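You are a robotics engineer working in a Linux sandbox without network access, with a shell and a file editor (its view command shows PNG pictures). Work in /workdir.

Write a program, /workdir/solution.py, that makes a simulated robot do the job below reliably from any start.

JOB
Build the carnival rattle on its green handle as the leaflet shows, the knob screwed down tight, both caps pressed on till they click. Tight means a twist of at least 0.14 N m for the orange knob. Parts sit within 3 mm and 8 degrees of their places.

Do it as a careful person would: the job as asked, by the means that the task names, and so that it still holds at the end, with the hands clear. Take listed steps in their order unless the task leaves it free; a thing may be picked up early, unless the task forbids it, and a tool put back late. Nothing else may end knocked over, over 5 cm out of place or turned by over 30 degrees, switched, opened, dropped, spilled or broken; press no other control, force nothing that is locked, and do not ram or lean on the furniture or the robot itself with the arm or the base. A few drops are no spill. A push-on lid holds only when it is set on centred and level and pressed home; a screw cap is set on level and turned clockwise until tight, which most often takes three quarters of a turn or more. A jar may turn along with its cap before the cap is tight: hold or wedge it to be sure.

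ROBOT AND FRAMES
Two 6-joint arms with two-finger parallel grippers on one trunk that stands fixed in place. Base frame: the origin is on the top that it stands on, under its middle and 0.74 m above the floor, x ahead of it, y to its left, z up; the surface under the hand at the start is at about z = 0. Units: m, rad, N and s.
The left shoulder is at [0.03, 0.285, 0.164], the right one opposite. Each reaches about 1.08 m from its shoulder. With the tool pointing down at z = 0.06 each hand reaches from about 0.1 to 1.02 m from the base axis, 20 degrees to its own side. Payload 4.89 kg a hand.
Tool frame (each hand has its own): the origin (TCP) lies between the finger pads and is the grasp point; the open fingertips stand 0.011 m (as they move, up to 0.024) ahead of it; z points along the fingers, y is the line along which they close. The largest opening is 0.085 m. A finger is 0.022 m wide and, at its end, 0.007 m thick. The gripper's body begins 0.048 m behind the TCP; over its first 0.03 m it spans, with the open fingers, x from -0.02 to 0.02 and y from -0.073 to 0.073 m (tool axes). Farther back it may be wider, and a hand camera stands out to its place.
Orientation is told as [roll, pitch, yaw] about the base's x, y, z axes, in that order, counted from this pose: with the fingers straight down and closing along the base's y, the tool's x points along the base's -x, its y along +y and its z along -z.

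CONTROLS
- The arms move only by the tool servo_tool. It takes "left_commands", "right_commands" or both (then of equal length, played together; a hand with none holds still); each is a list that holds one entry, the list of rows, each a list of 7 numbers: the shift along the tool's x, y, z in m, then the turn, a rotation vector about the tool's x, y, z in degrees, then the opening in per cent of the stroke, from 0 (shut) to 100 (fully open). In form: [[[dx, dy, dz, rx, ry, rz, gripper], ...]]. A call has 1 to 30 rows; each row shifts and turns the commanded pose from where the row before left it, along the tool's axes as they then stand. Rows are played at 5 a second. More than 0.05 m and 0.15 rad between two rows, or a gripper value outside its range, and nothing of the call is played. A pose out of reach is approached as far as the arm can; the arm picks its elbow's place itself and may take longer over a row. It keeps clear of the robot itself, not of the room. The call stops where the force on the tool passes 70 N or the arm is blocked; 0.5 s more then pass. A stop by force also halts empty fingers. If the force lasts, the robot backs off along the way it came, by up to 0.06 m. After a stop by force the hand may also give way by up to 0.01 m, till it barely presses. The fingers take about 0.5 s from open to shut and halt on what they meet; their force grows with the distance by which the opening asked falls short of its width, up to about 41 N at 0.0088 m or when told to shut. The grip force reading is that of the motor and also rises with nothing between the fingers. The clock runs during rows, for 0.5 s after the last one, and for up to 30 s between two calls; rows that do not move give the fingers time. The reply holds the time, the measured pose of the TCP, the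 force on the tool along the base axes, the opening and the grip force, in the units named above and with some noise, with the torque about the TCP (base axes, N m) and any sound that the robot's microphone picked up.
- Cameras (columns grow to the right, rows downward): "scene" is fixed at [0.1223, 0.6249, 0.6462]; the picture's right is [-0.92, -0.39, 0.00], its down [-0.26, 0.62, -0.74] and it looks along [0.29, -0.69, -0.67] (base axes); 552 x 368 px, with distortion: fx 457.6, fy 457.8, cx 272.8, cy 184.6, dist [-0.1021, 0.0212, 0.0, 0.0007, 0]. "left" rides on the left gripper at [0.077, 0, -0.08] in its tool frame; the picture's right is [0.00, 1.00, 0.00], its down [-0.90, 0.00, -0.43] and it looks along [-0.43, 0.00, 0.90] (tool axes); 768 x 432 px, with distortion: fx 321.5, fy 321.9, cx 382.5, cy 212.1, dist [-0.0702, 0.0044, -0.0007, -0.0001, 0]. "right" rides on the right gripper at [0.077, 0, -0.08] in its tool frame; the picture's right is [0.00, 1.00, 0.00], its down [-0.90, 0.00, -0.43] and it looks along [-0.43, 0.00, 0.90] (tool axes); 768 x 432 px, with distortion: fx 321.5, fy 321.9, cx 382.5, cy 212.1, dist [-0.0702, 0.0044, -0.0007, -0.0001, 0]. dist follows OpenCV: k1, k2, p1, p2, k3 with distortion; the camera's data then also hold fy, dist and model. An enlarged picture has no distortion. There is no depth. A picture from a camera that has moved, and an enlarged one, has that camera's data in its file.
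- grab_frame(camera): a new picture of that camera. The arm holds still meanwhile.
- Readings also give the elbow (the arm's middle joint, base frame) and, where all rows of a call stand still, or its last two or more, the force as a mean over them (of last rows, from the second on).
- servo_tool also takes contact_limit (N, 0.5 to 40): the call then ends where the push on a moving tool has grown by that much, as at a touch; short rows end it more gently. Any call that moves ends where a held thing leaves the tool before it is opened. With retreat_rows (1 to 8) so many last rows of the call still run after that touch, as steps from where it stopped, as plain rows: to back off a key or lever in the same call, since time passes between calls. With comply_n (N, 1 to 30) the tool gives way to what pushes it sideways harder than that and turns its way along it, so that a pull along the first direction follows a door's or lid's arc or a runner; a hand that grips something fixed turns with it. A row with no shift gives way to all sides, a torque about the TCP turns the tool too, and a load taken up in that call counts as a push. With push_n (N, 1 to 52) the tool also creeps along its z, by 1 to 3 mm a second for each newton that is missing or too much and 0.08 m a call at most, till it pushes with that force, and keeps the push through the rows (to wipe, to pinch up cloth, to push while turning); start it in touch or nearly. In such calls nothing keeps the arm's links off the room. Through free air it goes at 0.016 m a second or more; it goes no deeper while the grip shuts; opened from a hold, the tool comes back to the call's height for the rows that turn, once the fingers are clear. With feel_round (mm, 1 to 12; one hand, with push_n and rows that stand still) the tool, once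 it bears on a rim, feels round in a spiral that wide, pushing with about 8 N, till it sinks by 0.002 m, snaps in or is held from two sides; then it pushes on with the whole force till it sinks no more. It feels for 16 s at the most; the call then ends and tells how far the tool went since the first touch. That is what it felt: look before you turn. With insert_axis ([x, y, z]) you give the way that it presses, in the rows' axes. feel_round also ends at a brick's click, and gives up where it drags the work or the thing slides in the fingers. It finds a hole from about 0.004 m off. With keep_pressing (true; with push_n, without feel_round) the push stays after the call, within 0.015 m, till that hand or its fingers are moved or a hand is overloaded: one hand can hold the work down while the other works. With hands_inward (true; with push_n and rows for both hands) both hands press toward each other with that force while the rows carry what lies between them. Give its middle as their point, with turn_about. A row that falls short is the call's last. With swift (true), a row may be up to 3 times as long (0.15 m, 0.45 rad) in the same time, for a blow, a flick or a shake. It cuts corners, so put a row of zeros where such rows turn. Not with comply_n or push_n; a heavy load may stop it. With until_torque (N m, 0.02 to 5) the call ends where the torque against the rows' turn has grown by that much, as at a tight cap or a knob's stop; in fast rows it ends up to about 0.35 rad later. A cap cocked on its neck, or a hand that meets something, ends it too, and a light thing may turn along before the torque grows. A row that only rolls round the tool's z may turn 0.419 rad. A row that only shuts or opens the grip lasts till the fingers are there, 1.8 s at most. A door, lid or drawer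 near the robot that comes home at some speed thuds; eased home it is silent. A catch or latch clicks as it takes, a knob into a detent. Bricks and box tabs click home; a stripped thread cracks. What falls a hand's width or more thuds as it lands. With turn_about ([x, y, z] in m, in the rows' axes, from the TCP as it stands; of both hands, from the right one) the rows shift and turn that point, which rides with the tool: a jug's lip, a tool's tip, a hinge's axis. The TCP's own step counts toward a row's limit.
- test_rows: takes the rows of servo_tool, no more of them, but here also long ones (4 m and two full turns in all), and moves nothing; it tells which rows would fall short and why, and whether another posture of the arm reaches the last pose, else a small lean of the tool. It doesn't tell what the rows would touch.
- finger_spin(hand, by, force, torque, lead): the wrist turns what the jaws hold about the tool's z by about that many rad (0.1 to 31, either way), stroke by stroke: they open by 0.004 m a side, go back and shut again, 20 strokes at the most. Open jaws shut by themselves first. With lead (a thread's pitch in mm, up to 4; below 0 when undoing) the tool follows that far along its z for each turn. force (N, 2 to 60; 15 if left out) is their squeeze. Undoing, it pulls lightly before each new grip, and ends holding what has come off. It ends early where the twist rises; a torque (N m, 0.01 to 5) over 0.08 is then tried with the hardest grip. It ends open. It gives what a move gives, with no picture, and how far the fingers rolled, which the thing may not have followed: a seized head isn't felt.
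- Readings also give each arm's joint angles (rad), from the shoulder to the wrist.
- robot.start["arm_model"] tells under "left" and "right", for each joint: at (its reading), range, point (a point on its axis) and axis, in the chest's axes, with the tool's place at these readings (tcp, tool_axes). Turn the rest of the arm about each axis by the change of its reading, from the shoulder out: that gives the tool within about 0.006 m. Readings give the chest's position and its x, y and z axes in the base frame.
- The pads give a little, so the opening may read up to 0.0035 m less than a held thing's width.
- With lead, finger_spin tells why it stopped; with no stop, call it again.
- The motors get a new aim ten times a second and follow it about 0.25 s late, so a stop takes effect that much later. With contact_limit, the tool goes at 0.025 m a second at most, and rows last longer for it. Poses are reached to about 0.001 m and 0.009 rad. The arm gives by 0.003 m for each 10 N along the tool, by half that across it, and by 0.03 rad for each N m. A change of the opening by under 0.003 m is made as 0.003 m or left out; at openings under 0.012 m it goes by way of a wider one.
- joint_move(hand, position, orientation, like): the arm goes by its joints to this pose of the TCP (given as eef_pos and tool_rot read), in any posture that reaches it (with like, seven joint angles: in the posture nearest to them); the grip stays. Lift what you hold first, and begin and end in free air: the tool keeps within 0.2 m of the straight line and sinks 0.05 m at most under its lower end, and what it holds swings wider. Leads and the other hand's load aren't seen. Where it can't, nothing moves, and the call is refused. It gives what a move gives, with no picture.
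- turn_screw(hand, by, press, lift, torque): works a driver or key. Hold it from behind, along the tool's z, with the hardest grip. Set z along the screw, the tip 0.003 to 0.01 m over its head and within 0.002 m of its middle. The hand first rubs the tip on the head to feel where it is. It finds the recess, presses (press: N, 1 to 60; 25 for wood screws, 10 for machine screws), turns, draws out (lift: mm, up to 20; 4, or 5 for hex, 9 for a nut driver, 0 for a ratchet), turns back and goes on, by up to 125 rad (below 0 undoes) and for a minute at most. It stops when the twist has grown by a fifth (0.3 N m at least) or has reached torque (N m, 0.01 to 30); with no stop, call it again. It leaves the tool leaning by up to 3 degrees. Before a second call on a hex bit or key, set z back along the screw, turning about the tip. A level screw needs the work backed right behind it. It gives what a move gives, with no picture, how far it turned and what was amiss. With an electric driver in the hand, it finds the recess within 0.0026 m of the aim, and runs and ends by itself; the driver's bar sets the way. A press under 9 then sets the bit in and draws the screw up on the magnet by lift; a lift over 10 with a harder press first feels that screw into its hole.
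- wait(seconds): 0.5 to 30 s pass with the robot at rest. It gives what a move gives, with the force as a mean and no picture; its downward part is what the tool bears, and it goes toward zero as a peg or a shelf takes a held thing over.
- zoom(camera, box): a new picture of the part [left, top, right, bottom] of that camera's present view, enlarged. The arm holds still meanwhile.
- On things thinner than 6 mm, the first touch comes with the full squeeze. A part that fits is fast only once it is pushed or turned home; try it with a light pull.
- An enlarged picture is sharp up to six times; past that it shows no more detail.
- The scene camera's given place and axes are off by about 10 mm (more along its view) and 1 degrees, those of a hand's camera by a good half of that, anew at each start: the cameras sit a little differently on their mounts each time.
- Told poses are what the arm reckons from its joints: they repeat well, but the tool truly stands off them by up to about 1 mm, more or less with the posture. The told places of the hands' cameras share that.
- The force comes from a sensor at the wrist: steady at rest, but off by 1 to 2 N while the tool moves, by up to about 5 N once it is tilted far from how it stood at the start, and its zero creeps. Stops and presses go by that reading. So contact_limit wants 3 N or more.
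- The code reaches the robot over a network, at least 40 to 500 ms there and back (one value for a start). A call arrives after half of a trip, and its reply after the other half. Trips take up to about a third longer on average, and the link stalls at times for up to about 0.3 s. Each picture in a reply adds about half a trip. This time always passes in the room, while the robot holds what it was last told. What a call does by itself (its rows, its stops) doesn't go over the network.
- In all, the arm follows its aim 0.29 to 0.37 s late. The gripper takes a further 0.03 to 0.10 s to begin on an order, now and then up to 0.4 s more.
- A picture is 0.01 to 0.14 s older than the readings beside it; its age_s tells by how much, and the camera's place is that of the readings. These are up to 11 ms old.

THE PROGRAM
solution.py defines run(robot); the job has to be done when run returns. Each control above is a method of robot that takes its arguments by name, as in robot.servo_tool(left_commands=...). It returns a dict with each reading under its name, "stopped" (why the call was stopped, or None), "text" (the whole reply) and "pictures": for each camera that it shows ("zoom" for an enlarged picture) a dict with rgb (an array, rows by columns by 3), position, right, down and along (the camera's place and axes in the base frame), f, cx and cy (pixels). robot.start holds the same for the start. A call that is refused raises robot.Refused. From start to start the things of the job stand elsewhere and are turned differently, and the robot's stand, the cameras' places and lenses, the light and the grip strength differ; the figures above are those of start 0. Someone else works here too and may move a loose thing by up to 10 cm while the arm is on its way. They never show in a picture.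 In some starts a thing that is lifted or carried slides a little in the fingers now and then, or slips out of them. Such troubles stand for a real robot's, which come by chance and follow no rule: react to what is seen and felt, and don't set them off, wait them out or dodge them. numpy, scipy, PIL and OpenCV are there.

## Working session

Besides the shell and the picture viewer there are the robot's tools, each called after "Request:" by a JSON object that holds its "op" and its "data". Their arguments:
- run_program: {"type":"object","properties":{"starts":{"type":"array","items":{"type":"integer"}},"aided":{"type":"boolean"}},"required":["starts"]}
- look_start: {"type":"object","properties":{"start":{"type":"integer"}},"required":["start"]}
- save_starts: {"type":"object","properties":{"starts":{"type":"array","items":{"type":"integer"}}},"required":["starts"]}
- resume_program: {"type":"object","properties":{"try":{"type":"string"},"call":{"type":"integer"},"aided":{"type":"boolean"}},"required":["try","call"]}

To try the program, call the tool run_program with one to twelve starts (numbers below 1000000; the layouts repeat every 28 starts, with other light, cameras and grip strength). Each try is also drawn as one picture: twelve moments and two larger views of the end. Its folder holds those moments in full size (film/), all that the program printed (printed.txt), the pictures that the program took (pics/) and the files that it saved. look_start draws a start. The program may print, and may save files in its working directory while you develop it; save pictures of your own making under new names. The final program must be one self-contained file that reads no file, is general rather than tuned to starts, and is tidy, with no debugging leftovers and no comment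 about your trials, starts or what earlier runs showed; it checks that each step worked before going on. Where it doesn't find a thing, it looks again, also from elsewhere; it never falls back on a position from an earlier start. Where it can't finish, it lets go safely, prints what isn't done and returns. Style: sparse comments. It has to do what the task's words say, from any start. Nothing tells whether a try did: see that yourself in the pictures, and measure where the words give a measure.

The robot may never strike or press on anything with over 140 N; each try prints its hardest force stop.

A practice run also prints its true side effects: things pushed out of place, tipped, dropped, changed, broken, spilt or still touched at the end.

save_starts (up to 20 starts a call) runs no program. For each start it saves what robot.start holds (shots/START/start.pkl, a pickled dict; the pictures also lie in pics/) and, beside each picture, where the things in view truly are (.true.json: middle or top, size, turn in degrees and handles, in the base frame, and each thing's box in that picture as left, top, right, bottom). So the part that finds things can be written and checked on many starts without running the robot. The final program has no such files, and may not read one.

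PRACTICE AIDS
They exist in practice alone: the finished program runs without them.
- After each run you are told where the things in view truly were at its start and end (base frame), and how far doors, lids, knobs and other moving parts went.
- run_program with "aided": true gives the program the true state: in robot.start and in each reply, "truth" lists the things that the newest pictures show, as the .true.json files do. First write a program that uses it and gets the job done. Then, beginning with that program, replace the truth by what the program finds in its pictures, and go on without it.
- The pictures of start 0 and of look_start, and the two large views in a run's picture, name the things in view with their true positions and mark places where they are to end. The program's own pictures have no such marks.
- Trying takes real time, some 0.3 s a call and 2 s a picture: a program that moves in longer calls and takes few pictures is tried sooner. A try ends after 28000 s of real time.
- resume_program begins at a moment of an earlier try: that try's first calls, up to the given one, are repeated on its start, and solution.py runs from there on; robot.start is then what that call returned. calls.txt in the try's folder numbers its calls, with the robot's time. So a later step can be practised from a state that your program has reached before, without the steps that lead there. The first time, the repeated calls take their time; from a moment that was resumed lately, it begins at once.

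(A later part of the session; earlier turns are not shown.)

```bash
cd /workdir && ls -la . src src_v1 dev && wc -l src/* src_v1/* dev/*
```

```text
.:
total 104
drwxr-xr-x  9 agent agent  4096 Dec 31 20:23 .
drwxr-xr-x 22 root  root   4096 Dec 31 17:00 ..
drwxr-xr-x  2 agent agent  4096 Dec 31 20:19 dev
drwxr-xr-x  2 agent agent  4096 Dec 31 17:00 pics
drwxr-xr-x 33 agent agent  4096 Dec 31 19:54 runs
drwxr-xr-x 33 agent agent  4096 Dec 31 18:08 shots
-rw-r--r--  1 agent agent  1133 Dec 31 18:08 show_truth.py
-rw-r--r--  1 agent agent 63084 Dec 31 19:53 solution.py
drwxr-xr-x  2 agent agent  4096 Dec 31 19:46 src
drwxr-xr-x  2 agent agent  4096 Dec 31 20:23 src_v1
drwxr-xr-x  3 agent agent  4096 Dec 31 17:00 start0

dev:
total 120
drwxr-xr-x 2 agent agent 4096 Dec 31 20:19 .
drwxr-xr-x 9 agent agent 4096 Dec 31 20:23 ..
-rw-r--r-- 1 agent agent  726 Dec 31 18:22 an1.py
-rw-r--r-- 1 agent agent  733 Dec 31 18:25 an2.py
-rw-r--r-- 1 agent agent  719 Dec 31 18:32 an3.py
-rw-r--r-- 1 agent agent 2717 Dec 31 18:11 base0.py
-rw-r--r-- 1 agent agent  720 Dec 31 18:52 build.py
-rw-r--r-- 1 agent agent  455 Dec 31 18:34 cal1.py
-rw-r--r-- 1 agent agent 1036 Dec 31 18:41 cal2.py
-rw-r--r-- 1 agent agent  791 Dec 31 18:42 cal3.py
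-rw-r--r-- 1 agent agent  936 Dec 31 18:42 cal4.py
-rw-r--r-- 1 agent agent  921 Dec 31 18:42 cal5.py
-rw-r--r-- 1 agent agent 2455 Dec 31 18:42 cal6.py
-rw-r--r-- 1 agent agent 1332 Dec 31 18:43 cal7.py
-rw-r--r-- 1 agent agent 1850 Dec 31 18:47 col1.py
-rw-r--r-- 1 agent agent 6115 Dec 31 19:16 debug.py
-rw-r--r-- 1 agent agent  758 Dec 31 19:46 exp1.py
-rw-r--r-- 1 agent agent 2076 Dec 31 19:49 fit2.py
-rw-r--r-- 1 agent agent 2345 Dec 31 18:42 fitdim.py
-rwxr-xr-x 1 agent agent  254 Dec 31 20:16 l.sh
-rw-r--r-- 1 agent agent 2571 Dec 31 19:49 lib.py
-rw-r--r-- 1 agent agent 2786 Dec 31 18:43 models_fit.py
-rw-r--r-- 1 agent agent  969 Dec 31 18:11 mont.py
-rw-r--r-- 1 agent agent 3020 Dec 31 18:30 motion0.py
-rw-r--r-- 1 agent agent 5119 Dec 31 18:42 mounts.pkl
-rw-r--r-- 1 agent agent 1950 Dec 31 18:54 plan1.py
-rw-r--r-- 1 agent agent  556 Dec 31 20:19 t1.py
-rw-r--r-- 1 agent agent  306 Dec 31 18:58 v.py

src:
total 76
drwxr-xr-x 2 agent agent  4096 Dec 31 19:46 .
drwxr-xr-x 9 agent agent  4096 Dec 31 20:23 ..
-rw-r--r-- 1 agent agent  7628 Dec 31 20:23 a_geometry.py
-rw-r--r-- 1 agent agent  8128 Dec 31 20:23 b_models.py
-rw-r--r-- 1 agent agent  8779 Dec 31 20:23 c_vision.py
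-rw-r--r-- 1 agent agent  7961 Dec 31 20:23 d_arm.py
-rw-r--r-- 1 agent agent 11107 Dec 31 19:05 e_bench.py
-rw-r--r-- 1 agent agent 17317 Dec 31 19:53 f_job.py

src_v1:
total 76
drwxr-xr-x 2 agent agent  4096 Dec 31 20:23 .
drwxr-xr-x 9 agent agent  4096 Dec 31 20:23 ..
-rw-r--r-- 1 agent agent  7461 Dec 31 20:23 a_geometry.py
-rw-r--r-- 1 agent agent  6296 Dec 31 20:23 b_models.py
-rw-r--r-- 1 agent agent  8721 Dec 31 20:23 c_vision.py
-rw-r--r-- 1 agent agent  6067 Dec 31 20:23 d_arm.py
-rw-r--r-- 1 agent agent 11107 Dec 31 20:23 e_bench.py
-rw-r--r-- 1 agent agent 17317 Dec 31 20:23 f_job.py
   207 src/a_geometry.py
   149 src/b_models.py
   186 src/c_vision.py
   163 src/d_arm.py
   220 src/e_bench.py
   372 src/f_job.py
   195 src_v1/a_geometry.py
   114 src_v1/b_models.py
   185 src_v1/c_vision.py
   129 src_v1/d_arm.py
   220 src_v1/e_bench.py
   372 src_v1/f_job.py
    15 dev/an1.py
    18 dev/an2.py
    17 dev/an3.py
    55 dev/base0.py
    10 dev/build.py
    11 dev/cal1.py
    20 dev/cal2.py
    14 dev/cal3.py
    15 dev/cal4.py
    20 dev/cal5.py
    40 dev/cal6.py
    17 dev/cal7.py
    27 dev/col1.py
   112 dev/debug.py
    14 dev/exp1.py
    31 dev/fit2.py
    38 dev/fitdim.py
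     3 dev/l.sh
    41 dev/lib.py
    33 dev/models_fit.py
    17 dev/mont.py
    56 dev/motion0.py
    35 dev/mounts.pkl
    37 dev/plan1.py
     9 dev/t1.py
     5 dev/v.py
  3222 total
```

```bash
cd /workdir && cat src/a_geometry.py src/b_models.py
```

```text
"""Builds the carnival rattle: handle, blue plate, cog, block, tongue, checked plate, washer, knob, caps."""
from functools import lru_cache
from itertools import product

import cv2
import numpy as np
from scipy.optimize import least_squares
from scipy.spatial.transform import Rotation

MM = 0.001
DEG = np.pi / 180
X, Y, UP = np.eye(3)
DOWN = np.diag([-1.0, 1.0, -1.0])


class Trouble(Exception):
    """A step did not go as planned."""


# ---------------------------------------------------------------- poses

def rotv(v):
    return Rotation.from_rotvec(v).as_matrix()


def logr(R):
    return Rotation.from_matrix(R[:3, :3]).as_rotvec()


def pose(p=(0, 0, 0), R=None, yaw=0.0):
    T = np.eye(4)
    T[:3, :3] = rotv(UP * yaw) if R is None else R
    T[:3, 3] = p
    return T


def inv(T):
    return pose(-T[:3, :3].T @ T[:3, 3], T[:3, :3].T)


def apply(T, P):
    return np.asarray(P, float) @ T[:3, :3].T + T[:3, 3]


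def nudged(T, d):
    """T shifted by d[:3] and turned about its own origin by d[3:], both in the outer axes."""
    return pose(T[:3, 3] + d[:3], rotv(d[3:6]) @ T[:3, :3])


def shifted(T, v):
    return pose(T[:3, 3] + v, T[:3, :3])


def backed(T, d):
    return shifted(T, -d * T[:3, 2])


def offset(A, B):
    return np.r_[A[:3, 3] - B[:3, 3], logr(A[:3, :3] @ B[:3, :3].T)]


def yaw_of(T):
    return np.arctan2(T[1, 0], T[0, 0])


def wrap(a, period=2 * np.pi):
    return (a + period / 2) % period - period / 2


def unit(v):
    return v / np.maximum(np.linalg.norm(v, axis=-1, keepdims=True), 1e-12)


def angle(a, b):
    return np.arccos(np.clip(unit(a) @ unit(b), -1, 1))


def swing(a, b):
    """The shortest turn that takes the direction a to b."""
    return unit(np.cross(a, b)) * angle(a, b)


def turned(axis, degrees):
    return pose(R=rotv(axis * degrees * DEG))


def corners(centre, half):
    return centre + np.array(list(product((-1, 1), repeat=3))) * half


def tool_rotation(heading, lean=(0, 0, 0)):
    return rotv(lean) @ rotv(UP * heading) @ DOWN


# ---------------------------------------------------------------- shapes (sizes in mm)

def circle(d, at=(0, 0), n=32, turn=0.0):
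    a = turn + np.arange(n) * 2 * np.pi / n
    return np.c_[np.cos(a), np.sin(a)] * d / 2 + at


def rect(lx, ly, at=(0, 0), r=0.0):
    signs = np.array([[1, 1], [-1, 1], [-1, -1], [1, -1]])
    if not r:
        return signs * [lx / 2, ly / 2] + at
    arcs = [np.linspace(k, k + 1, 7) * np.pi / 2 for k in range(4)]
    return np.vstack([s * [lx / 2 - r, ly / 2 - r] + r * np.c_[np.cos(a), np.sin(a)]
                      for s, a in zip(signs, arcs)]) + at


def ring(d, z):
    P = np.c_[circle(d, n=24), np.full(24, z)]
    return list(zip(P, np.roll(P, 1, 0)))


class Solid:
    """An outline drawn up along z through (height, scale) levels, with straight holes and marks on its ends."""

    def __init__(self, outline, levels, tint=None, holes=(), step=1.0, lines=(), edges=True):
        outline = np.asarray(outline, float) * MM
        self.mid = (outline.min(0) + outline.max(0)) / 2
        self.outline = outline - self.mid
        self.holes = [np.asarray(h, float)[::-1] * MM - self.mid for h in holes]
        levels = np.array([l if np.ndim(l) else (l, 1.0) for l in levels], float)
        self.z, self.scale = levels[:, 0] * MM, levels[:, 1]
        self.lo = np.r_[self.mid + self.outline.min(0), self.z[0]]
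        self.hi = np.r_[self.mid + self.outline.max(0), self.z[-1]]
        self.tint, self.step, self.lines, self.has_edges = tint, step * MM, lines, edges
        self.plain_box = len(outline) == 4 and not self.holes and np.all(self.scale == 1)
        self.field = None

    def distance(self, P):
        if self.plain_box:
            q = np.abs(P - (self.lo + self.hi) / 2) - (self.hi - self.lo) / 2
            return np.linalg.norm(np.maximum(q, 0), axis=-1) + np.minimum(q.max(-1), 0)
        if self.field is None:
            self.cell = max(0.1 * MM, np.ptp(self.outline, axis=0).max() / 900)
            self.half = self.outline.max(0) + 8 * MM
            mask = np.zeros((2 * self.half[::-1] / self.cell).astype(int) + 2, np.uint8)
            cv2.fillPoly(mask, [np.round((c + self.half) / self.cell * 16).astype(np.int32)
                                for c in [self.outline] + self.holes], 1, shift=4)
            self.field = (cv2.distanceTransform(1 - mask, cv2.DIST_L2, 5)
                          - cv2.distanceTransform(mask, cv2.DIST_L2, 5) + mask) * self.cell
        s = np.interp(P[..., 2], self.z, self.scale)
        q = (P[..., :2] - self.mid) / s[..., None]
        inside = np.clip(q, -self.half, self.half)
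        i = np.round((inside + self.half) / self.cell).astype(int)
        flat = (self.field[i[..., 1], i[..., 0]] + np.linalg.norm(q - inside, axis=-1)) * s
        tall = np.maximum(self.z[0] - P[..., 2], P[..., 2] - self.z[-1])
        return np.hypot(np.maximum(flat, 0), np.maximum(tall, 0)) + np.minimum(np.maximum(flat, tall), 0)

    def blocks(self, P, eye):
        """Which of the points P this solid hides from the eye."""
        ray = eye - P
        ray = np.where(np.abs(ray) < 1e-9, 1e-9, ray)
        a, b = (self.lo - P) / ray, (self.hi - P) / ray
        t0, t1 = np.maximum(np.minimum(a, b).max(1), 0), np.minimum(np.maximum(a, b).min(1), 1)
        hit = np.flatnonzero(t1 > t0)
        out = np.zeros(len(P), bool)
        t = t0[hit, None] + (t1 - t0)[hit, None] * np.linspace(0.02, 0.98, 40)
        out[hit] = (self.distance(P[hit, None] + t[..., None] * ray[hit, None]) < -0.12 * MM).any(1)
        return out

    def edges(self):
        """Rows of: point, tangent, the normals of the two faces that meet there, kind (0 outer, 1 hole, 2 mark)."""
        out = []

        def add(a, b, n1, n2, kind):
            n = max(1, int(np.linalg.norm(b - a) / self.step + 0.37))
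            for t in (np.arange(n) + 0.5) / n:
                out.append(np.r_[a + t * (b - a), unit(b - a), n1, n2, kind])

        for k, loop in enumerate([self.outline] + self.holes):
            levels = [(self.z[0], 1), (self.z[-1], 1)] if k else zip(self.z, self.scale)
            rings = [np.c_[loop * s + self.mid, np.full(len(loop), z)] for z, s in levels]
            faces = [unit(np.cross(np.roll(a, -1, 0) - a, b - a)) for a, b in zip(rings, rings[1:])]
            around = [np.tile(-UP, (len(loop), 1))] + faces + [np.tile(UP, (len(loop), 1))]
            for j, ring in enumerate(rings):
                for i in range(len(loop)):
                    add(ring[i - 1], ring[i], around[j][i - 1], around[j + 1][i - 1], min(k, 1))
                    if j:
                        add(rings[j - 1][i], ring[i], faces[j - 1][i - 1], faces[j - 1][i], min(k, 1))
        for a, b in np.multiply(self.lines, MM):
            add(a, b, *[UP * np.sign(a[2])] * 2, 2)
        return np.array(out)


def box(lx, ly, at, z0, z1, **more):
    return Solid(rect(lx, ly, at), [z0, z1], **more)


class Shape:
    def __init__(self, *solids):
        self.solids = solids
        rows = [(s.edges(), s.tint) for s in solids if s.has_edges]
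        self.edges = np.vstack([e for e, _ in rows] + [np.zeros((0, 13))])
        self.tints = np.array([t or '' for e, t in rows for _ in e])
        self.points = self.edges[:, :3]
        self.lo = np.min([s.lo for s in solids], 0)
        self.hi = np.max([s.hi for s in solids], 0)
        self.corners = corners((self.lo + self.hi) / 2, (self.hi - self.lo) / 2)

    def distance(self, P):
        return np.min([s.distance(P) for s in self.solids], 0)

    def blocks(self, P, eye):
        return np.any([s.blocks(P, eye) for s in self.solids], 0)


# ---------------------------------------------------------------- the kit
# Rig frame: the origin lies on the table under the handle, x runs to the post, y to the leaflet.

BOARD_TOP = 11 * MM
BOARD = Shape(box(600, 250, (55, 55), -20, 11, edges=False))
HOLDERS = Shape(*[box(10, 20, (55 + x, 130), 11, 23, edges=False) for x in (-42, 42)],
                *[box(10, 30, (mid + x, 130), 11, 19, edges=False) for mid in (-137, 243) for x in (-60, 60)],
                box(14, 14, (190, 60), 11, 19, edges=False))
POST = Shape(box(28, 48, (118, 0), 11, 96, tint='grey', step=2),
             *[box(28, 4.3, (118, y), 96, 100, tint='grey', step=2) for y in (-21.85, 21.85)])
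STAND = Shape(box(48, 48, (0, 0), 11, 61, tint='grey', step=2))
RIG = Shape(*STAND.solids, *POST.solids)
HANDLE = Shape(Solid(rect(20, 20, r=4.5), [16, 96], edges=False),
               Solid(circle(12.1, n=16), [96, 100, (102, 0.83)]),
               Solid(rect(8, 8), [102, 124.5, (126, 0.76)]),
               Solid(circle(7.7, n=16), [126, 136, (137.6, 0.79)], step=0.5),
               Solid(circle(6.1, n=16), [137.6, 146.5, (148, 0.66)], step=0.5))

PLATE = rect(160, 38, r=8)
PINS = [(62, 10.5), (62, -10.5)]
PIN_TIPS = Shape(*[Solid(circle(6.05, at, n=24), [27, 37.2, (39.2, 0.73)], step=0.5) for at in PINS])
DIAMONDS = [((80 / 3 * (i + a - 3), s * 9.5, 3), (80 / 3 * (i - 2.5), s * 19 * b, 3))
            for i in range(6) for s in (1, -1) for a in (0, 1) for b in (0, 1)]
TOOTH = np.array([(12.35, -2.1, 0), (18.95, -1.35, 0), (18.95, 1.35, 0), (12.35, 2.1, 0)])
TEETH = np.vstack([apply(turned(UP, 22.5 + 45 * k), TOOTH)[:, :2] for k in range(8)])
SLOTTED = [(18, 19), (-18, 19), (-18, 1.75), (10, 1.75), (10, -1.75), (-18, -1.75), (-18, -19), (18, -19)]
FLIP = turned(X, 180)


class Grip:
    """Two opposite faces of a part: their distance, middle and half sizes, and how far the fingertips go past."""

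    def __init__(self, turn, width, middle, half, depth, cost=0.0):
        self.frame = pose(np.multiply(middle, MM)) @ turn @ pose(R=DOWN)
        self.width, self.depth, self.cost = width * MM, depth * MM, cost
        self.face = np.array([(a * half[0], 0, b * half[1]) for a, b in product(np.linspace(-1, 1, 7), repeat=2)]) * MM


class Thing:
    def __init__(self, shape):
        self.shape, self.T = shape, None


class Part(Thing):
    """A loose part. Its seat and its holder (home) are in the rig frame; it goes on from the height entry and may
    first come to rest up to proud over its seat. Sides are the other ways in which it can lie."""

    def __init__(self, name, colour, shape, grips, seat, entry, sides, proud=1.5, turns=1, flips=False, home=None):
        super().__init__(shape)
        self.name, self.colour, self.grips, self.sides = name, colour, grips, sides
        self.seat, self.entry, self.proud = pose(np.multiply(seat, MM)), entry * MM, proud * MM
        self.turns, self.flips = turns, flips
        self.alike = [turned(UP, 360 * k / turns) @ F for k in range(turns) for F in [pose(), FLIP][:1 + flips]]
        self.home = home and pose(np.multiply(home, MM))
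        self.radius = np.linalg.norm(shape.points[:, :2], axis=1).max()
        self.long = self.radius > 0.04
        self.fitted = False

    def bottom(self, T):
        return apply(T, self.shape.points)[:, 2].min()

    def tilt(self, T):
        return np.arccos(np.clip(abs(T[2, 2]) if self.flips else T[2, 2], -1, 1))


def kit():
    """The parts in the leaflet's order."""
    def around(step, start, width, z, half, depth):
        return [Grip(turned(UP, a), width, (0, 0, z), half, depth) for a in range(start, 360, step)]

    def along(places, width, half, depth, turn=pose()):
        return [Grip(turn @ turned(UP, a), width, (x, 0, 0), (9, half), depth, cost)
                for a in (0, 180) for x, cost in places]

    plate_grips = along([(0, 0), (15, 0.15), (-15, 0.15), (35, 1), (-35, 1), (-55, 1.5)], 38, 3, 6.5)
    tongue_grips = (along([(13, 0), (-13, 0), (0, 0.5), (30, 1.5), (-30, 1.5)], 3, 11, 5)
                    + along([(x, 0) for x in (0, 38, -38, 46, -46)], 22, 1.5, 4, turned(X, 90)))
    on_edge = [turned(X, 90), turned(X, -90)]
    cap = Shape(Solid(circle(13.1, n=48), [(-6, 0.8), -4.7, 3.5, (6, 0.61)], 'pink', step=0.6, lines=ring(6.4, -6)))
    return [
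        Part('blue plate', 'blue',
             Shape(Solid(PLATE, [-3, 3], 'blue', [circle(12.5, (-58, 0))], step=2),
                   *[Solid(circle(6.05, at, n=24), [3, 37.2, (39.2, 0.73)]) for at in PINS]),
             plate_grips, (58, 0, 99), 148, [turned(Y, -14.3) @ FLIP, turned(X, 99), turned(X, -99)] + on_edge,
             home=(-137, 130, 22)),
        Part('cog', 'yellow', Shape(Solid(TEETH, [-12, 12], 'yellow', [rect(8.5, 8.5)])),
             around(45, 0, 36, 0, (7, 12), 6), (0, 0, 114), 148, [on_edge[0], on_edge[0] @ turned(UP, 45)],
             turns=4, flips=True),
        Part('block', 'purple',
             Shape(Solid(SLOTTED, [-12, 12], 'purple', [circle(6.6, (2, y)) for _, y in PINS])),
             around(180, 0, 38, 0, (10, 10), 6) + around(180, 90, 36, 0, (10, 10), 6),
             (118, 0, 114), 138, [on_edge[0], turned(Y, 90), turned(Y, -90)], flips=True),
        Part('tongue', None, Shape(box(113.2, 3, (0, 0), -11, 11)),
             tongue_grips, (70.5, 0, 113), 126, on_edge[:1], proud=3, turns=2, flips=True, home=(55, 130, 26)),
        Part('checked plate', 'red',
             Shape(Solid(PLATE, [-3, 3], None, [circle(8.3, (-58, 0))] + [circle(6.7, at) for at in PINS],
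                         step=2, lines=DIAMONDS)),
             plate_grips, (58, 0, 129), 148, [FLIP] + on_edge, proud=2, home=(243, 130, 22)),
        Part('washer', None, Shape(Solid(circle(22, n=48), [-2, 2], 'grey', [circle(8.5)])),
             around(15, 0, 22, 0, (0, 2), 2), (0, 0, 134), 148, on_edge[:1],
             proud=2.5, turns=24, flips=True, home=(190, 60, 21)),
        Part('knob', 'orange',
             Shape(Solid(circle(28.1, n=12), [(-9, 0.89), -7.5, 5, (9, 0.783)], 'orange', lines=ring(6.4, -9))),
             around(30, 15, 27, -1.2, (3.5, 6.2), 4.8), (0, 0, 146.7), 148, [FLIP, on_edge[0] @ turned(UP, 15)],
             proud=4.5, turns=12),
        *[Part(name, 'pink', cap, around(15, 0, 13, -0.6, (0, 4.1), 2.9), (120, y, 139), 138, [FLIP, on_edge[0]],
               proud=2.5, turns=24) for name, y in (('first cap', 10.5), ('second cap', -10.5))]]


# ---------------------------------------------------------------- the hand

STROKE = 0.0852


def tip(width):
    """How far the fingertips stand ahead of the TCP at an opening."""
    return np.sqrt(0.0572 ** 2 - (width / 2 - 0.0055) ** 2) - 0.0329


def hand_boxes(opening_mm):
    """Fingers, knuckles, palm, neck, plug and camera."""
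    w, t = opening_mm / 2, tip(opening_mm * MM) / MM
    fingers = [(22, thick, (0, s * (w + thick / 2)), t - top, t - end)
               for thick, top, end in ((7.6, 7, 0), (15, 43, 7)) for s in (1, -1)]
    knuckles = [(40, 0.4 * w + 35, (0, s * (0.8 * w + 17.5)), -48, t - 42) for s in (1, -1)]
    return fingers + knuckles + [(41, 150, (0, 0), -80, -44), (60, 96, (0, 0), -100, -80),
                                 (28, 40, (-44, 0), -124, -82), (70, 54, (67, 0), -122, -78)]


@lru_cache(None)
def hand_shape(opening_mm, boxes=7):
    return Shape(*[box(*b, edges=False) for b in hand_boxes(opening_mm)[:boxes]])


@lru_cache(None)
def hand_points(opening_mm, coarse=False):
    """Points on the hand, its camera and the wrist."""
    def shell(lx, ly, at, z0, z1, step):
        axes = [np.linspace(a, b, 2 + int((b - a) / step)) for a, b in
                ((at[0] - lx / 2, at[0] + lx / 2), (at[1] - ly / 2, at[1] + ly / 2), (z0, z1))]
        grid = np.stack(np.meshgrid(*axes), -1).reshape(-1, 3)
        return grid[np.any((grid == grid.min(0)) | (grid == grid.max(0)), 1)]

    points = [shell(*b, 25 if coarse else 3 if k < 4 else 6) for k, b in enumerate(hand_boxes(opening_mm))]
    points += [np.c_[circle(np.interp(z, (135, 190), (80, 110))), np.full(32, -z)]
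               for z in range(90, 320, 45 if coarse else 9)]
    return np.vstack(points) * MM
```

```bash
cd /workdir && cat src/c_vision.py src/d_arm.py
```

```text
# ---------------------------------------------------------------- pictures

# Hue, its spread and the least saturation.
HUES = {'blue': (221, 20, 0.38), 'purple': (270, 24, 0.33), 'pink': (333, 17, 0.36), 'red': (358, 11, 0.5),
        'orange': (23, 12, 0.58), 'yellow': (50, 12, 0.56), 'green': (135, 30, 0.33)}


class View:
    """A distortion-free picture with the pose of its camera and what may hide things in it."""

    def __init__(self, pic, T):
        self.rgb = pic['rgb'].astype(np.float32)
        self.f, self.c = float(pic['f']), np.array([pic['cx'], pic['cy']], float)
        self.T = T
        self.size = np.array(self.rgb.shape[1::-1])
        self.smooth = cv2.GaussianBlur(self.rgb, (0, 0), 0.8)
        self.screens = []
        self.tints = {}

    def project(self, P):
        Q = apply(inv(self.T), P)
        return Q[..., :2] / np.maximum(Q[..., 2:], 1e-4) * self.f + self.c

    def onto(self, uv, z):
        ray = np.c_[(np.atleast_2d(uv) - self.c) / self.f, np.ones(len(np.atleast_2d(uv)))] @ self.T[:3, :3].T
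        return self.T[:3, 3] + ray * ((z - self.T[2, 3]) / ray[:, 2:])

    def inside(self, uv, margin=3):
        return np.all((uv > margin) & (uv < self.size - 1 - margin), -1)

    def hidden(self, P, more=()):
        out = np.zeros(len(P), bool)
        for shape, T in list(more) + self.screens:
            out |= shape.blocks(apply(inv(T), P), apply(inv(T), self.T[:3, 3]))
        return out

    def tint(self, name):
        """How much each pixel looks like that colour, 0 to 1."""
        if name not in self.tints:
            hue, strength, _ = cv2.split(cv2.cvtColor(self.smooth + 2, cv2.COLOR_RGB2HSV))
            if name == 'grey':
                like = (0.27 - strength) / 0.1 + 3 * (np.abs(hue - 215) < 45) * (strength < 0.45)
            else:
                mid, spread, least = HUES[name]
                like = np.minimum((spread - np.abs(wrap(hue - mid, 360))) / 6, (strength - least) / 0.12) + 0.5
            self.tints[name] = np.clip(like, 0, 1).astype(np.float32)
        return self.tints[name]


def sample(image, uv):
    uv = uv.astype(np.float32)
    flat = uv.reshape(len(uv), -1, 2)
    got = cv2.remap(image, flat[..., 0], flat[..., 1], cv2.INTER_LINEAR, borderMode=cv2.BORDER_REPLICATE)
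    return got.reshape(uv.shape[:-1] + image.shape[2:])


def seen_edges(view, shape, T):
    """The edge points of a shape that a view shows: index, pixel, outward normal, whether on the outline."""
    E, R = shape.edges, T[:3, :3]
    P = apply(T, E[:, :3])
    eye = unit(view.T[:3, 3] - P) @ R
    f1, f2 = np.sum(eye * E[:, 6:9], 1), np.sum(eye * E[:, 9:12], 1)
    rim = (f1 > 0) != (f2 > 0)
    crease = (f1 > 0) & (f2 > 0) & ((np.sum(E[:, 6:9] * E[:, 9:12], 1) < 0.78) | (E[:, 12] == 2))
    uv = view.project(P)
    along = view.project(P + E[:, 3:6] @ R.T * 1e-4) - uv
    steep = np.abs(np.sum(eye * E[:, 3:6], 1)) > 0.96
    i = np.flatnonzero((rim | crease) & ~steep & view.inside(uv))
    out = unit(E[i, 6:9] + E[i, 9:12]) @ R.T
    free = ~view.hidden(P[i] + out * 0.1 * MM, [(shape, T)])
    i, out = i[free], out[free]
    normal = unit(along[i])[:, ::-1] * [1, -1]
    side = np.sum(normal * (view.project(P[i] + out * 1e-4) - uv[i]), 1)
    return i, uv[i], normal * np.where(side < 0, -1, 1)[:, None], rim[i]


def find_edges(view, uv, normal, tints, rim, reach):
    """Along each normal, the offset in pixels of the likeliest edge, and its weight."""
    s = np.arange(-reach - 4, reach + 5)
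    line = uv[:, None] + s[None, :, None] * normal[:, None]
    across = normal[:, None, ::-1] * [1, -1]
    profile = np.mean([sample(view.smooth, line + k * across) for k in (-2, -1, 0, 1, 2)], 0)
    slope = np.linalg.norm(profile[:, 2:] - profile[:, :-2], axis=2)
    level = profile[:, 1:-1].mean(2) + 25
    strength = slope ** 2 / (slope ** 2 + (0.07 * level) ** 2)
    mid = slope[:, 3:-3]
    peak = (mid >= slope[:, 2:-4]) & (mid >= slope[:, 4:-2])
    score = strength[:, 3:-3] * peak
    for name in set(tints) - {''}:
        k = tints == name
        like = sample(view.tint(name), line[k])
        inner, outer = like[:, :-8], like[:, 8:]
        least = 0.15 if name == 'grey' else 0.45
        score[k] *= least + (1 - least) * np.where(rim[k, None], inner, np.maximum(inner, outer))
    best = np.argmax(score * np.exp(-0.5 * (s[4:-4] / (0.6 * reach)) ** 2), 1)
    n = np.arange(len(uv))
    a, b, c = (slope[n, best + k] for k in (2, 3, 4))
    return s[4:-4][best] + np.clip(0.5 * (a - c) / np.minimum(a - 2 * b + c, -1e-6), -0.5, 0.5), score[n, best]


def align(views, shape, place, sigma, reaches=(10, 6, 4, 3), x=None):
    """Finds the parameters x (prior: 0 +- sigma) at which place(x, k), the shape's pose in view k, fits the edges.

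    Returns x and the share of the edges that lie where the fit has them."""
    sigma = np.asarray(sigma, float)
    x = np.zeros(len(sigma)) if x is None else x
    share = 0.0
    for reach in reaches:
        marks = []
        for k, view in enumerate(views):
            i, uv, normal, rim = seen_edges(view, shape, place(x, k))
            if len(i):
                shift, weight = find_edges(view, uv, normal, shape.tints[i], rim, reach)
                marks.append((k, shape.points[i], normal, uv + shift[:, None] * normal, weight))
        if not marks:
            return x, 0.0

        def misfit(y):
            return np.concatenate([np.sum((views[k].project(apply(place(y, k), P)) - goal) * normal, 1)
                                   for k, P, normal, goal, _ in marks])

        weight = np.concatenate([m[4] for m in marks])
        r = misfit(x)
        J = np.array([(misfit(x + 1e-6 * e) - r) / 1e-6 for e in np.eye(len(x))]).T
        step = np.zeros(len(x))
        for scale in np.geomspace(0.6 * reach, 0.2 * reach, 6):
            w = 0.3 * weight / (1 + ((r + J @ step) / scale) ** 2) ** 2
            step = -np.linalg.solve(J.T @ (w[:, None] * J) + np.diag(sigma ** -2), J.T @ (w * r) + x / sigma ** 2)
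        x = x + step
        share = np.sum((np.abs(misfit(x)) < 1.5) & (weight > 0.16)) / max(len(r), len(shape.points) / 12, 40)
    return x, share


def edge_votes(view, shrink, tint):
    """For 16 directions, how much each pixel of the shrunk picture looks like such an edge of that colour."""
    key = (shrink, tint)
    if key not in view.tints:
        def small(image):
            return cv2.resize(image, None, fx=1 / shrink, fy=1 / shrink, interpolation=cv2.INTER_AREA)
        image = cv2.GaussianBlur(small(view.rgb), (0, 0), 0.7)
        gx, gy = (cv2.Sobel(image, cv2.CV_32F, *d, scale=0.25) for d in ((1, 0), (0, 1)))
        xx, xy, yy = (gx * gx).sum(2), (gx * gy).sum(2), (gy * gy).sum(2)
        floor = (0.09 * (image.mean(2) + 25)) ** 2
        maps = []
        for a in np.arange(16) * np.pi / 8:
            c, s = np.cos(a), np.sin(a)
            vote = ((c * c * xx + 2 * c * s * xy + s * s * yy) / (xx + yy + floor)) ** 2
            if tint:
                like = small(view.tint(tint))
                vote *= 0.15 + 0.85 * cv2.warpAffine(like, np.array([[1, 0, 2 * c], [0, 1, 2 * s]]), like.shape[::-1])
            maps.append(vote)
        view.tints[key] = np.array(maps, np.float32)
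    return view.tints[key]


def search(view, shape, guesses, radius):
    """Slides each guessed pose level by up to radius over the picture; returns (score, pose), best first."""
    found = []
    for T in guesses:
        i, uv, normal, _ = seen_edges(view, shape, T)
        if len(i) < 12:
            continue
        span = radius * view.f / np.linalg.norm(T[:3, 3] - view.T[:3, 3])
        shrink = int(np.clip(np.ceil(span / 30), 1, 4))
        n = int(np.ceil(span / shrink))
        keep = np.linspace(0, len(i) - 1, min(len(i), 250)).astype(int)
        total = np.zeros((2 * n + 1, 2 * n + 1), np.float32)
        for j in keep:
            votes = edge_votes(view, shrink, shape.tints[i[j]])
            vote = votes[int(np.round(np.arctan2(normal[j, 1], normal[j, 0]) * 8 / np.pi)) % 16]
            u, v = np.round((uv[j] + 0.5) / shrink - 0.5).astype(int)
            u0, v0 = max(u - n, 0), max(v - n, 0)
            patch = vote[v0:v + n + 1, u0:u + n + 1]
            total[v0 - v + n:, u0 - u + n:][:patch.shape[0], :patch.shape[1]] += patch
        v, u = np.unravel_index(np.argmax(total), total.shape)
        mid = apply(T, shape.points[i].mean(0))
        move = view.onto(view.project(mid) + np.array([u - n, v - n]) * shrink, mid[2])[0] - mid
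        found.append((total[v, u] / max(len(keep), 40), shifted(T, move)))
    return sorted(found, key=lambda f: -f[0])


def refine(views, shape, T, sigma, reaches=(8, 5, 3, 3)):
    x, share = align(views, shape, lambda x, k: nudged(T, x), sigma, reaches)
    return nudged(T, x), share


# ---------------------------------------------------------------- an arm

CLEAR_HEIGHT = 0.185


class Arm:
    def __init__(self, robot, name):
        self.robot, self.name = robot, name
        self.side = 1 if name == 'left' else -1
        self.grip = 100.0
        self.sounds = ''
        self.read(robot.start)
        self.aim = self.T
        self.lens = robot.start['pictures'][name]
        u, _, v = np.linalg.svd(np.stack([self.lens[k] for k in ('right', 'down', 'along')], 1))
        self.mount = inv(self.T) @ pose(self.lens['position'], u @ v)
        self.rest = pose((0.42, 0.68 * self.side, 0.38), DOWN)
        self.part = self.held = None

    def read(self, reply):
        self.T = pose(reply[self.name + '_eef_pos'],
                      Rotation.from_euler('xyz', reply[self.name + '_tool_rot']).as_matrix() @ DOWN)
        self.width = reply[self.name + '_grip_width']
        self.force = np.array(reply[self.name + '_wrist_force'])
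        self.torque = np.array(reply[self.name + '_wrist_torque'])
        self.sounds += ' '.join(line for line in reply.get('text', '').split('\n') if line.startswith('heard'))
        self.reply = reply
        return reply

    def rows(self, way, step, turn=0.14):
        rows, A = [], self.aim
        for B in way:
            shift, spin, R = B[:3, 3] - A[:3, 3], logr(inv(A) @ B), A[:3, :3]
            n = max(1, int(np.ceil(max(np.linalg.norm(shift) / step, np.linalg.norm(spin) / turn))))
            for _ in range(n):
                rows.append([float(v) for v in (*(shift @ R / n), *(spin / n / DEG), self.grip)])
                R = R @ rotv(spin / n)
            A = B
        return rows

    def still(self, n=1):
        return [[0, 0, 0, 0, 0, 0, self.grip]] * n

    def play(self, rows, **options):
        """Returns why the rows were stopped, or None."""
        for k in range(0, len(rows), 30):
            reply = self.read(self.robot.servo_tool(**{self.name + '_commands': [rows[k:k + 30]]}, **options))
            if self.part and self.width < 1.2 * MM:
                self.aim = self.T
                raise Trouble(f'the {self.part.name} slipped out of the fingers')
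            if reply['stopped']:
                self.aim = self.T
                return reply['stopped']
        return None

    def attempt(self, *way, step=0.04, **options):
        """Moves along the poses; tells whether the last one was reached."""
        if self.play(self.rows(way, step) + self.still(), **options):
            return False
        miss = offset(self.T, way[-1])
        reached = np.linalg.norm(miss[:3]) < 4 * MM and np.linalg.norm(miss[3:]) < 2 * DEG
        self.aim = nudged(way[-1], miss / 2) if reached else self.T
        return reached

    def move(self, *way, **options):
        if not self.attempt(*way, **options):
            raise Trouble(f'the {self.name} arm did not arrive: {self.reply["stopped"]}')

    def heading(self, T):
        """The tool's turn about its own axis, within the range that the wrist can cover."""
        R = rotv(swing(T[:3, 2], -UP)) @ T[:3, :3] @ DOWN
        middle = -self.side * np.pi / 4
        return middle + wrap(yaw_of(R) - middle)

    def outline(self):
        """Points on the hand and its load, in the tool frame."""
        load = [apply(self.held, self.part.shape.corners)] if self.part else []
        return np.vstack([hand_points(round(self.width / MM), True)] + load)

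    def route(self, *stations):
        """Up, across and down."""
        keys = [np.r_[T[:3, 3], swing(-UP, T[:3, 2]), self.heading(T)] for T in stations]
        way, outline = [], self.outline()
        for a, b in zip(keys, keys[1:]):
            for q in np.linspace(a, b, 2 + int(np.abs(b - a)[3:].max())):
                T = pose(q[:3], tool_rotation(q[6], q[3:6]))
                way.append(shifted(T, UP * max(0, CLEAR_HEIGHT - apply(T, outline)[:, 2].min())))
        way = [T for T, before in zip(way, [stations[0]] + way) if np.abs(T - before).max() > 1e-4]
        return way if way and np.abs(way[-1] - stations[-1]).max() < 1e-4 else way + [stations[-1]]

    def travel(self, goal, gently=False):
        """Goes to the goal over the top of everything, by a detour if the straight way is out of reach."""
        detours = [[pose((x, y * self.side, 0.3), tool_rotation(self.heading(goal) * share))]
                   for x, y, share in ((0.36, 0.1, 0.5), (0.34, 0.3, 0), (0.4, -0.1, 1))]
        for via in [[]] + detours:
            way = self.route(self.aim, *via, goal)
            if via and not self.reaches(way):
                continue
            descent = [way.pop()] if gently and len(way) > 1 and way[-2][2, 3] > goal[2, 3] + MM else []
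            if self.attempt(*way):
                return self.move(*descent, step=5 * MM, contact_limit=8) if descent else None
            if self.reply['stopped']:
                break
        raise Trouble(f'the {self.name} arm could not get there')

    def reaches(self, way):
        rows = self.rows(way, 4, np.pi)
        try:
            return 'every row is in reach' in self.robot.test_rows(**{self.name + '_commands': [rows]})['text']
        except self.robot.Refused:
            return False

    def settle(self, goal, points, within):
        """Comes at the goal anew till the points (tool frame) stand that near to their places, sideways."""
        for k in range(12):
            if np.linalg.norm((apply(self.T, points) - apply(goal, points))[:, :2], axis=1).max() < within * (1 + k / 12):
                return
            away = nudged(goal, np.array([2 * MM, 2 * MM, 2 * MM, DEG, DEG, DEG]) * [(-1) ** k, (-1) ** k, 1, 0, 0, 1])
            self.move(away, away, goal)

    def open(self, width):
        self.grip = float(np.clip(100 * width / STROKE, 0, 100))
        self.play(self.still(2))

    def lower(self, z, limit, step=2 * MM):
        """Goes straight down to the height z; tells whether something was met before."""
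        bearing = self.force[2] + 0.6 * limit
        for _ in range(3):
            if self.T[2, 3] < z + 0.6 * MM:
                break
            self.attempt(shifted(self.aim, UP * (z - self.T[2, 3])), step=step, contact_limit=limit)
            if self.reply['stopped'] or self.force[2] > bearing:
                return True
        return False

    def press(self, force):
        """Pushes along the tool with that force, then eases off."""
        self.play(self.still(6), push_n=force)
        self.play(self.still(4), push_n=3)
        self.aim = self.T

    def view(self, points=None):
        """A picture of the whole field, or an enlarged one round the points."""
        lens, camera = self.lens, self.T @ self.mount
        K = np.array([[lens['f'], 0, lens['cx']], [0, lens.get('fy', lens['f']), lens['cy']], [0, 0, 1]], float)
        dist = np.array(lens.get('dist', np.zeros(5)), float)
        size = np.array(lens['rgb'].shape[1::-1])
        if points is None:
            rgb = self.robot.grab_frame(camera=self.name)['pictures'][self.name]['rgb']
            wide = np.round(size * 1.15).astype(int)
            flat = np.array([[lens['f'], 0, wide[0] / 2], [0, lens['f'], wide[1] / 2], [0, 0, 1]])
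            maps = cv2.initUndistortRectifyMap(K, dist, None, flat, tuple(wide), cv2.CV_32FC1)
            return View({'rgb': cv2.remap(rgb, *maps, cv2.INTER_LINEAR), 'f': lens['f'],
                         'cx': wide[0] / 2, 'cy': wide[1] / 2}, camera)
        Q = apply(inv(camera), points)
        Q = np.c_[np.clip(Q[:, :2] / np.maximum(Q[:, 2:], 0.01), -1.5, 1.5), np.ones(len(Q))]
        uv = cv2.projectPoints(Q, np.zeros(3), np.zeros(3), K, dist)[0][:, 0]
        half = np.clip(np.ptp(uv, axis=0) / 2, size / 12, size / 2 - 1)
        mid = np.clip((uv.min(0) + uv.max(0)) / 2, half, size - 1 - half)
        window = [int(v) for v in (*(mid - half), *(mid + half))]
        return View(self.robot.zoom(camera=self.name, box=window)['pictures']['zoom'], camera)
```

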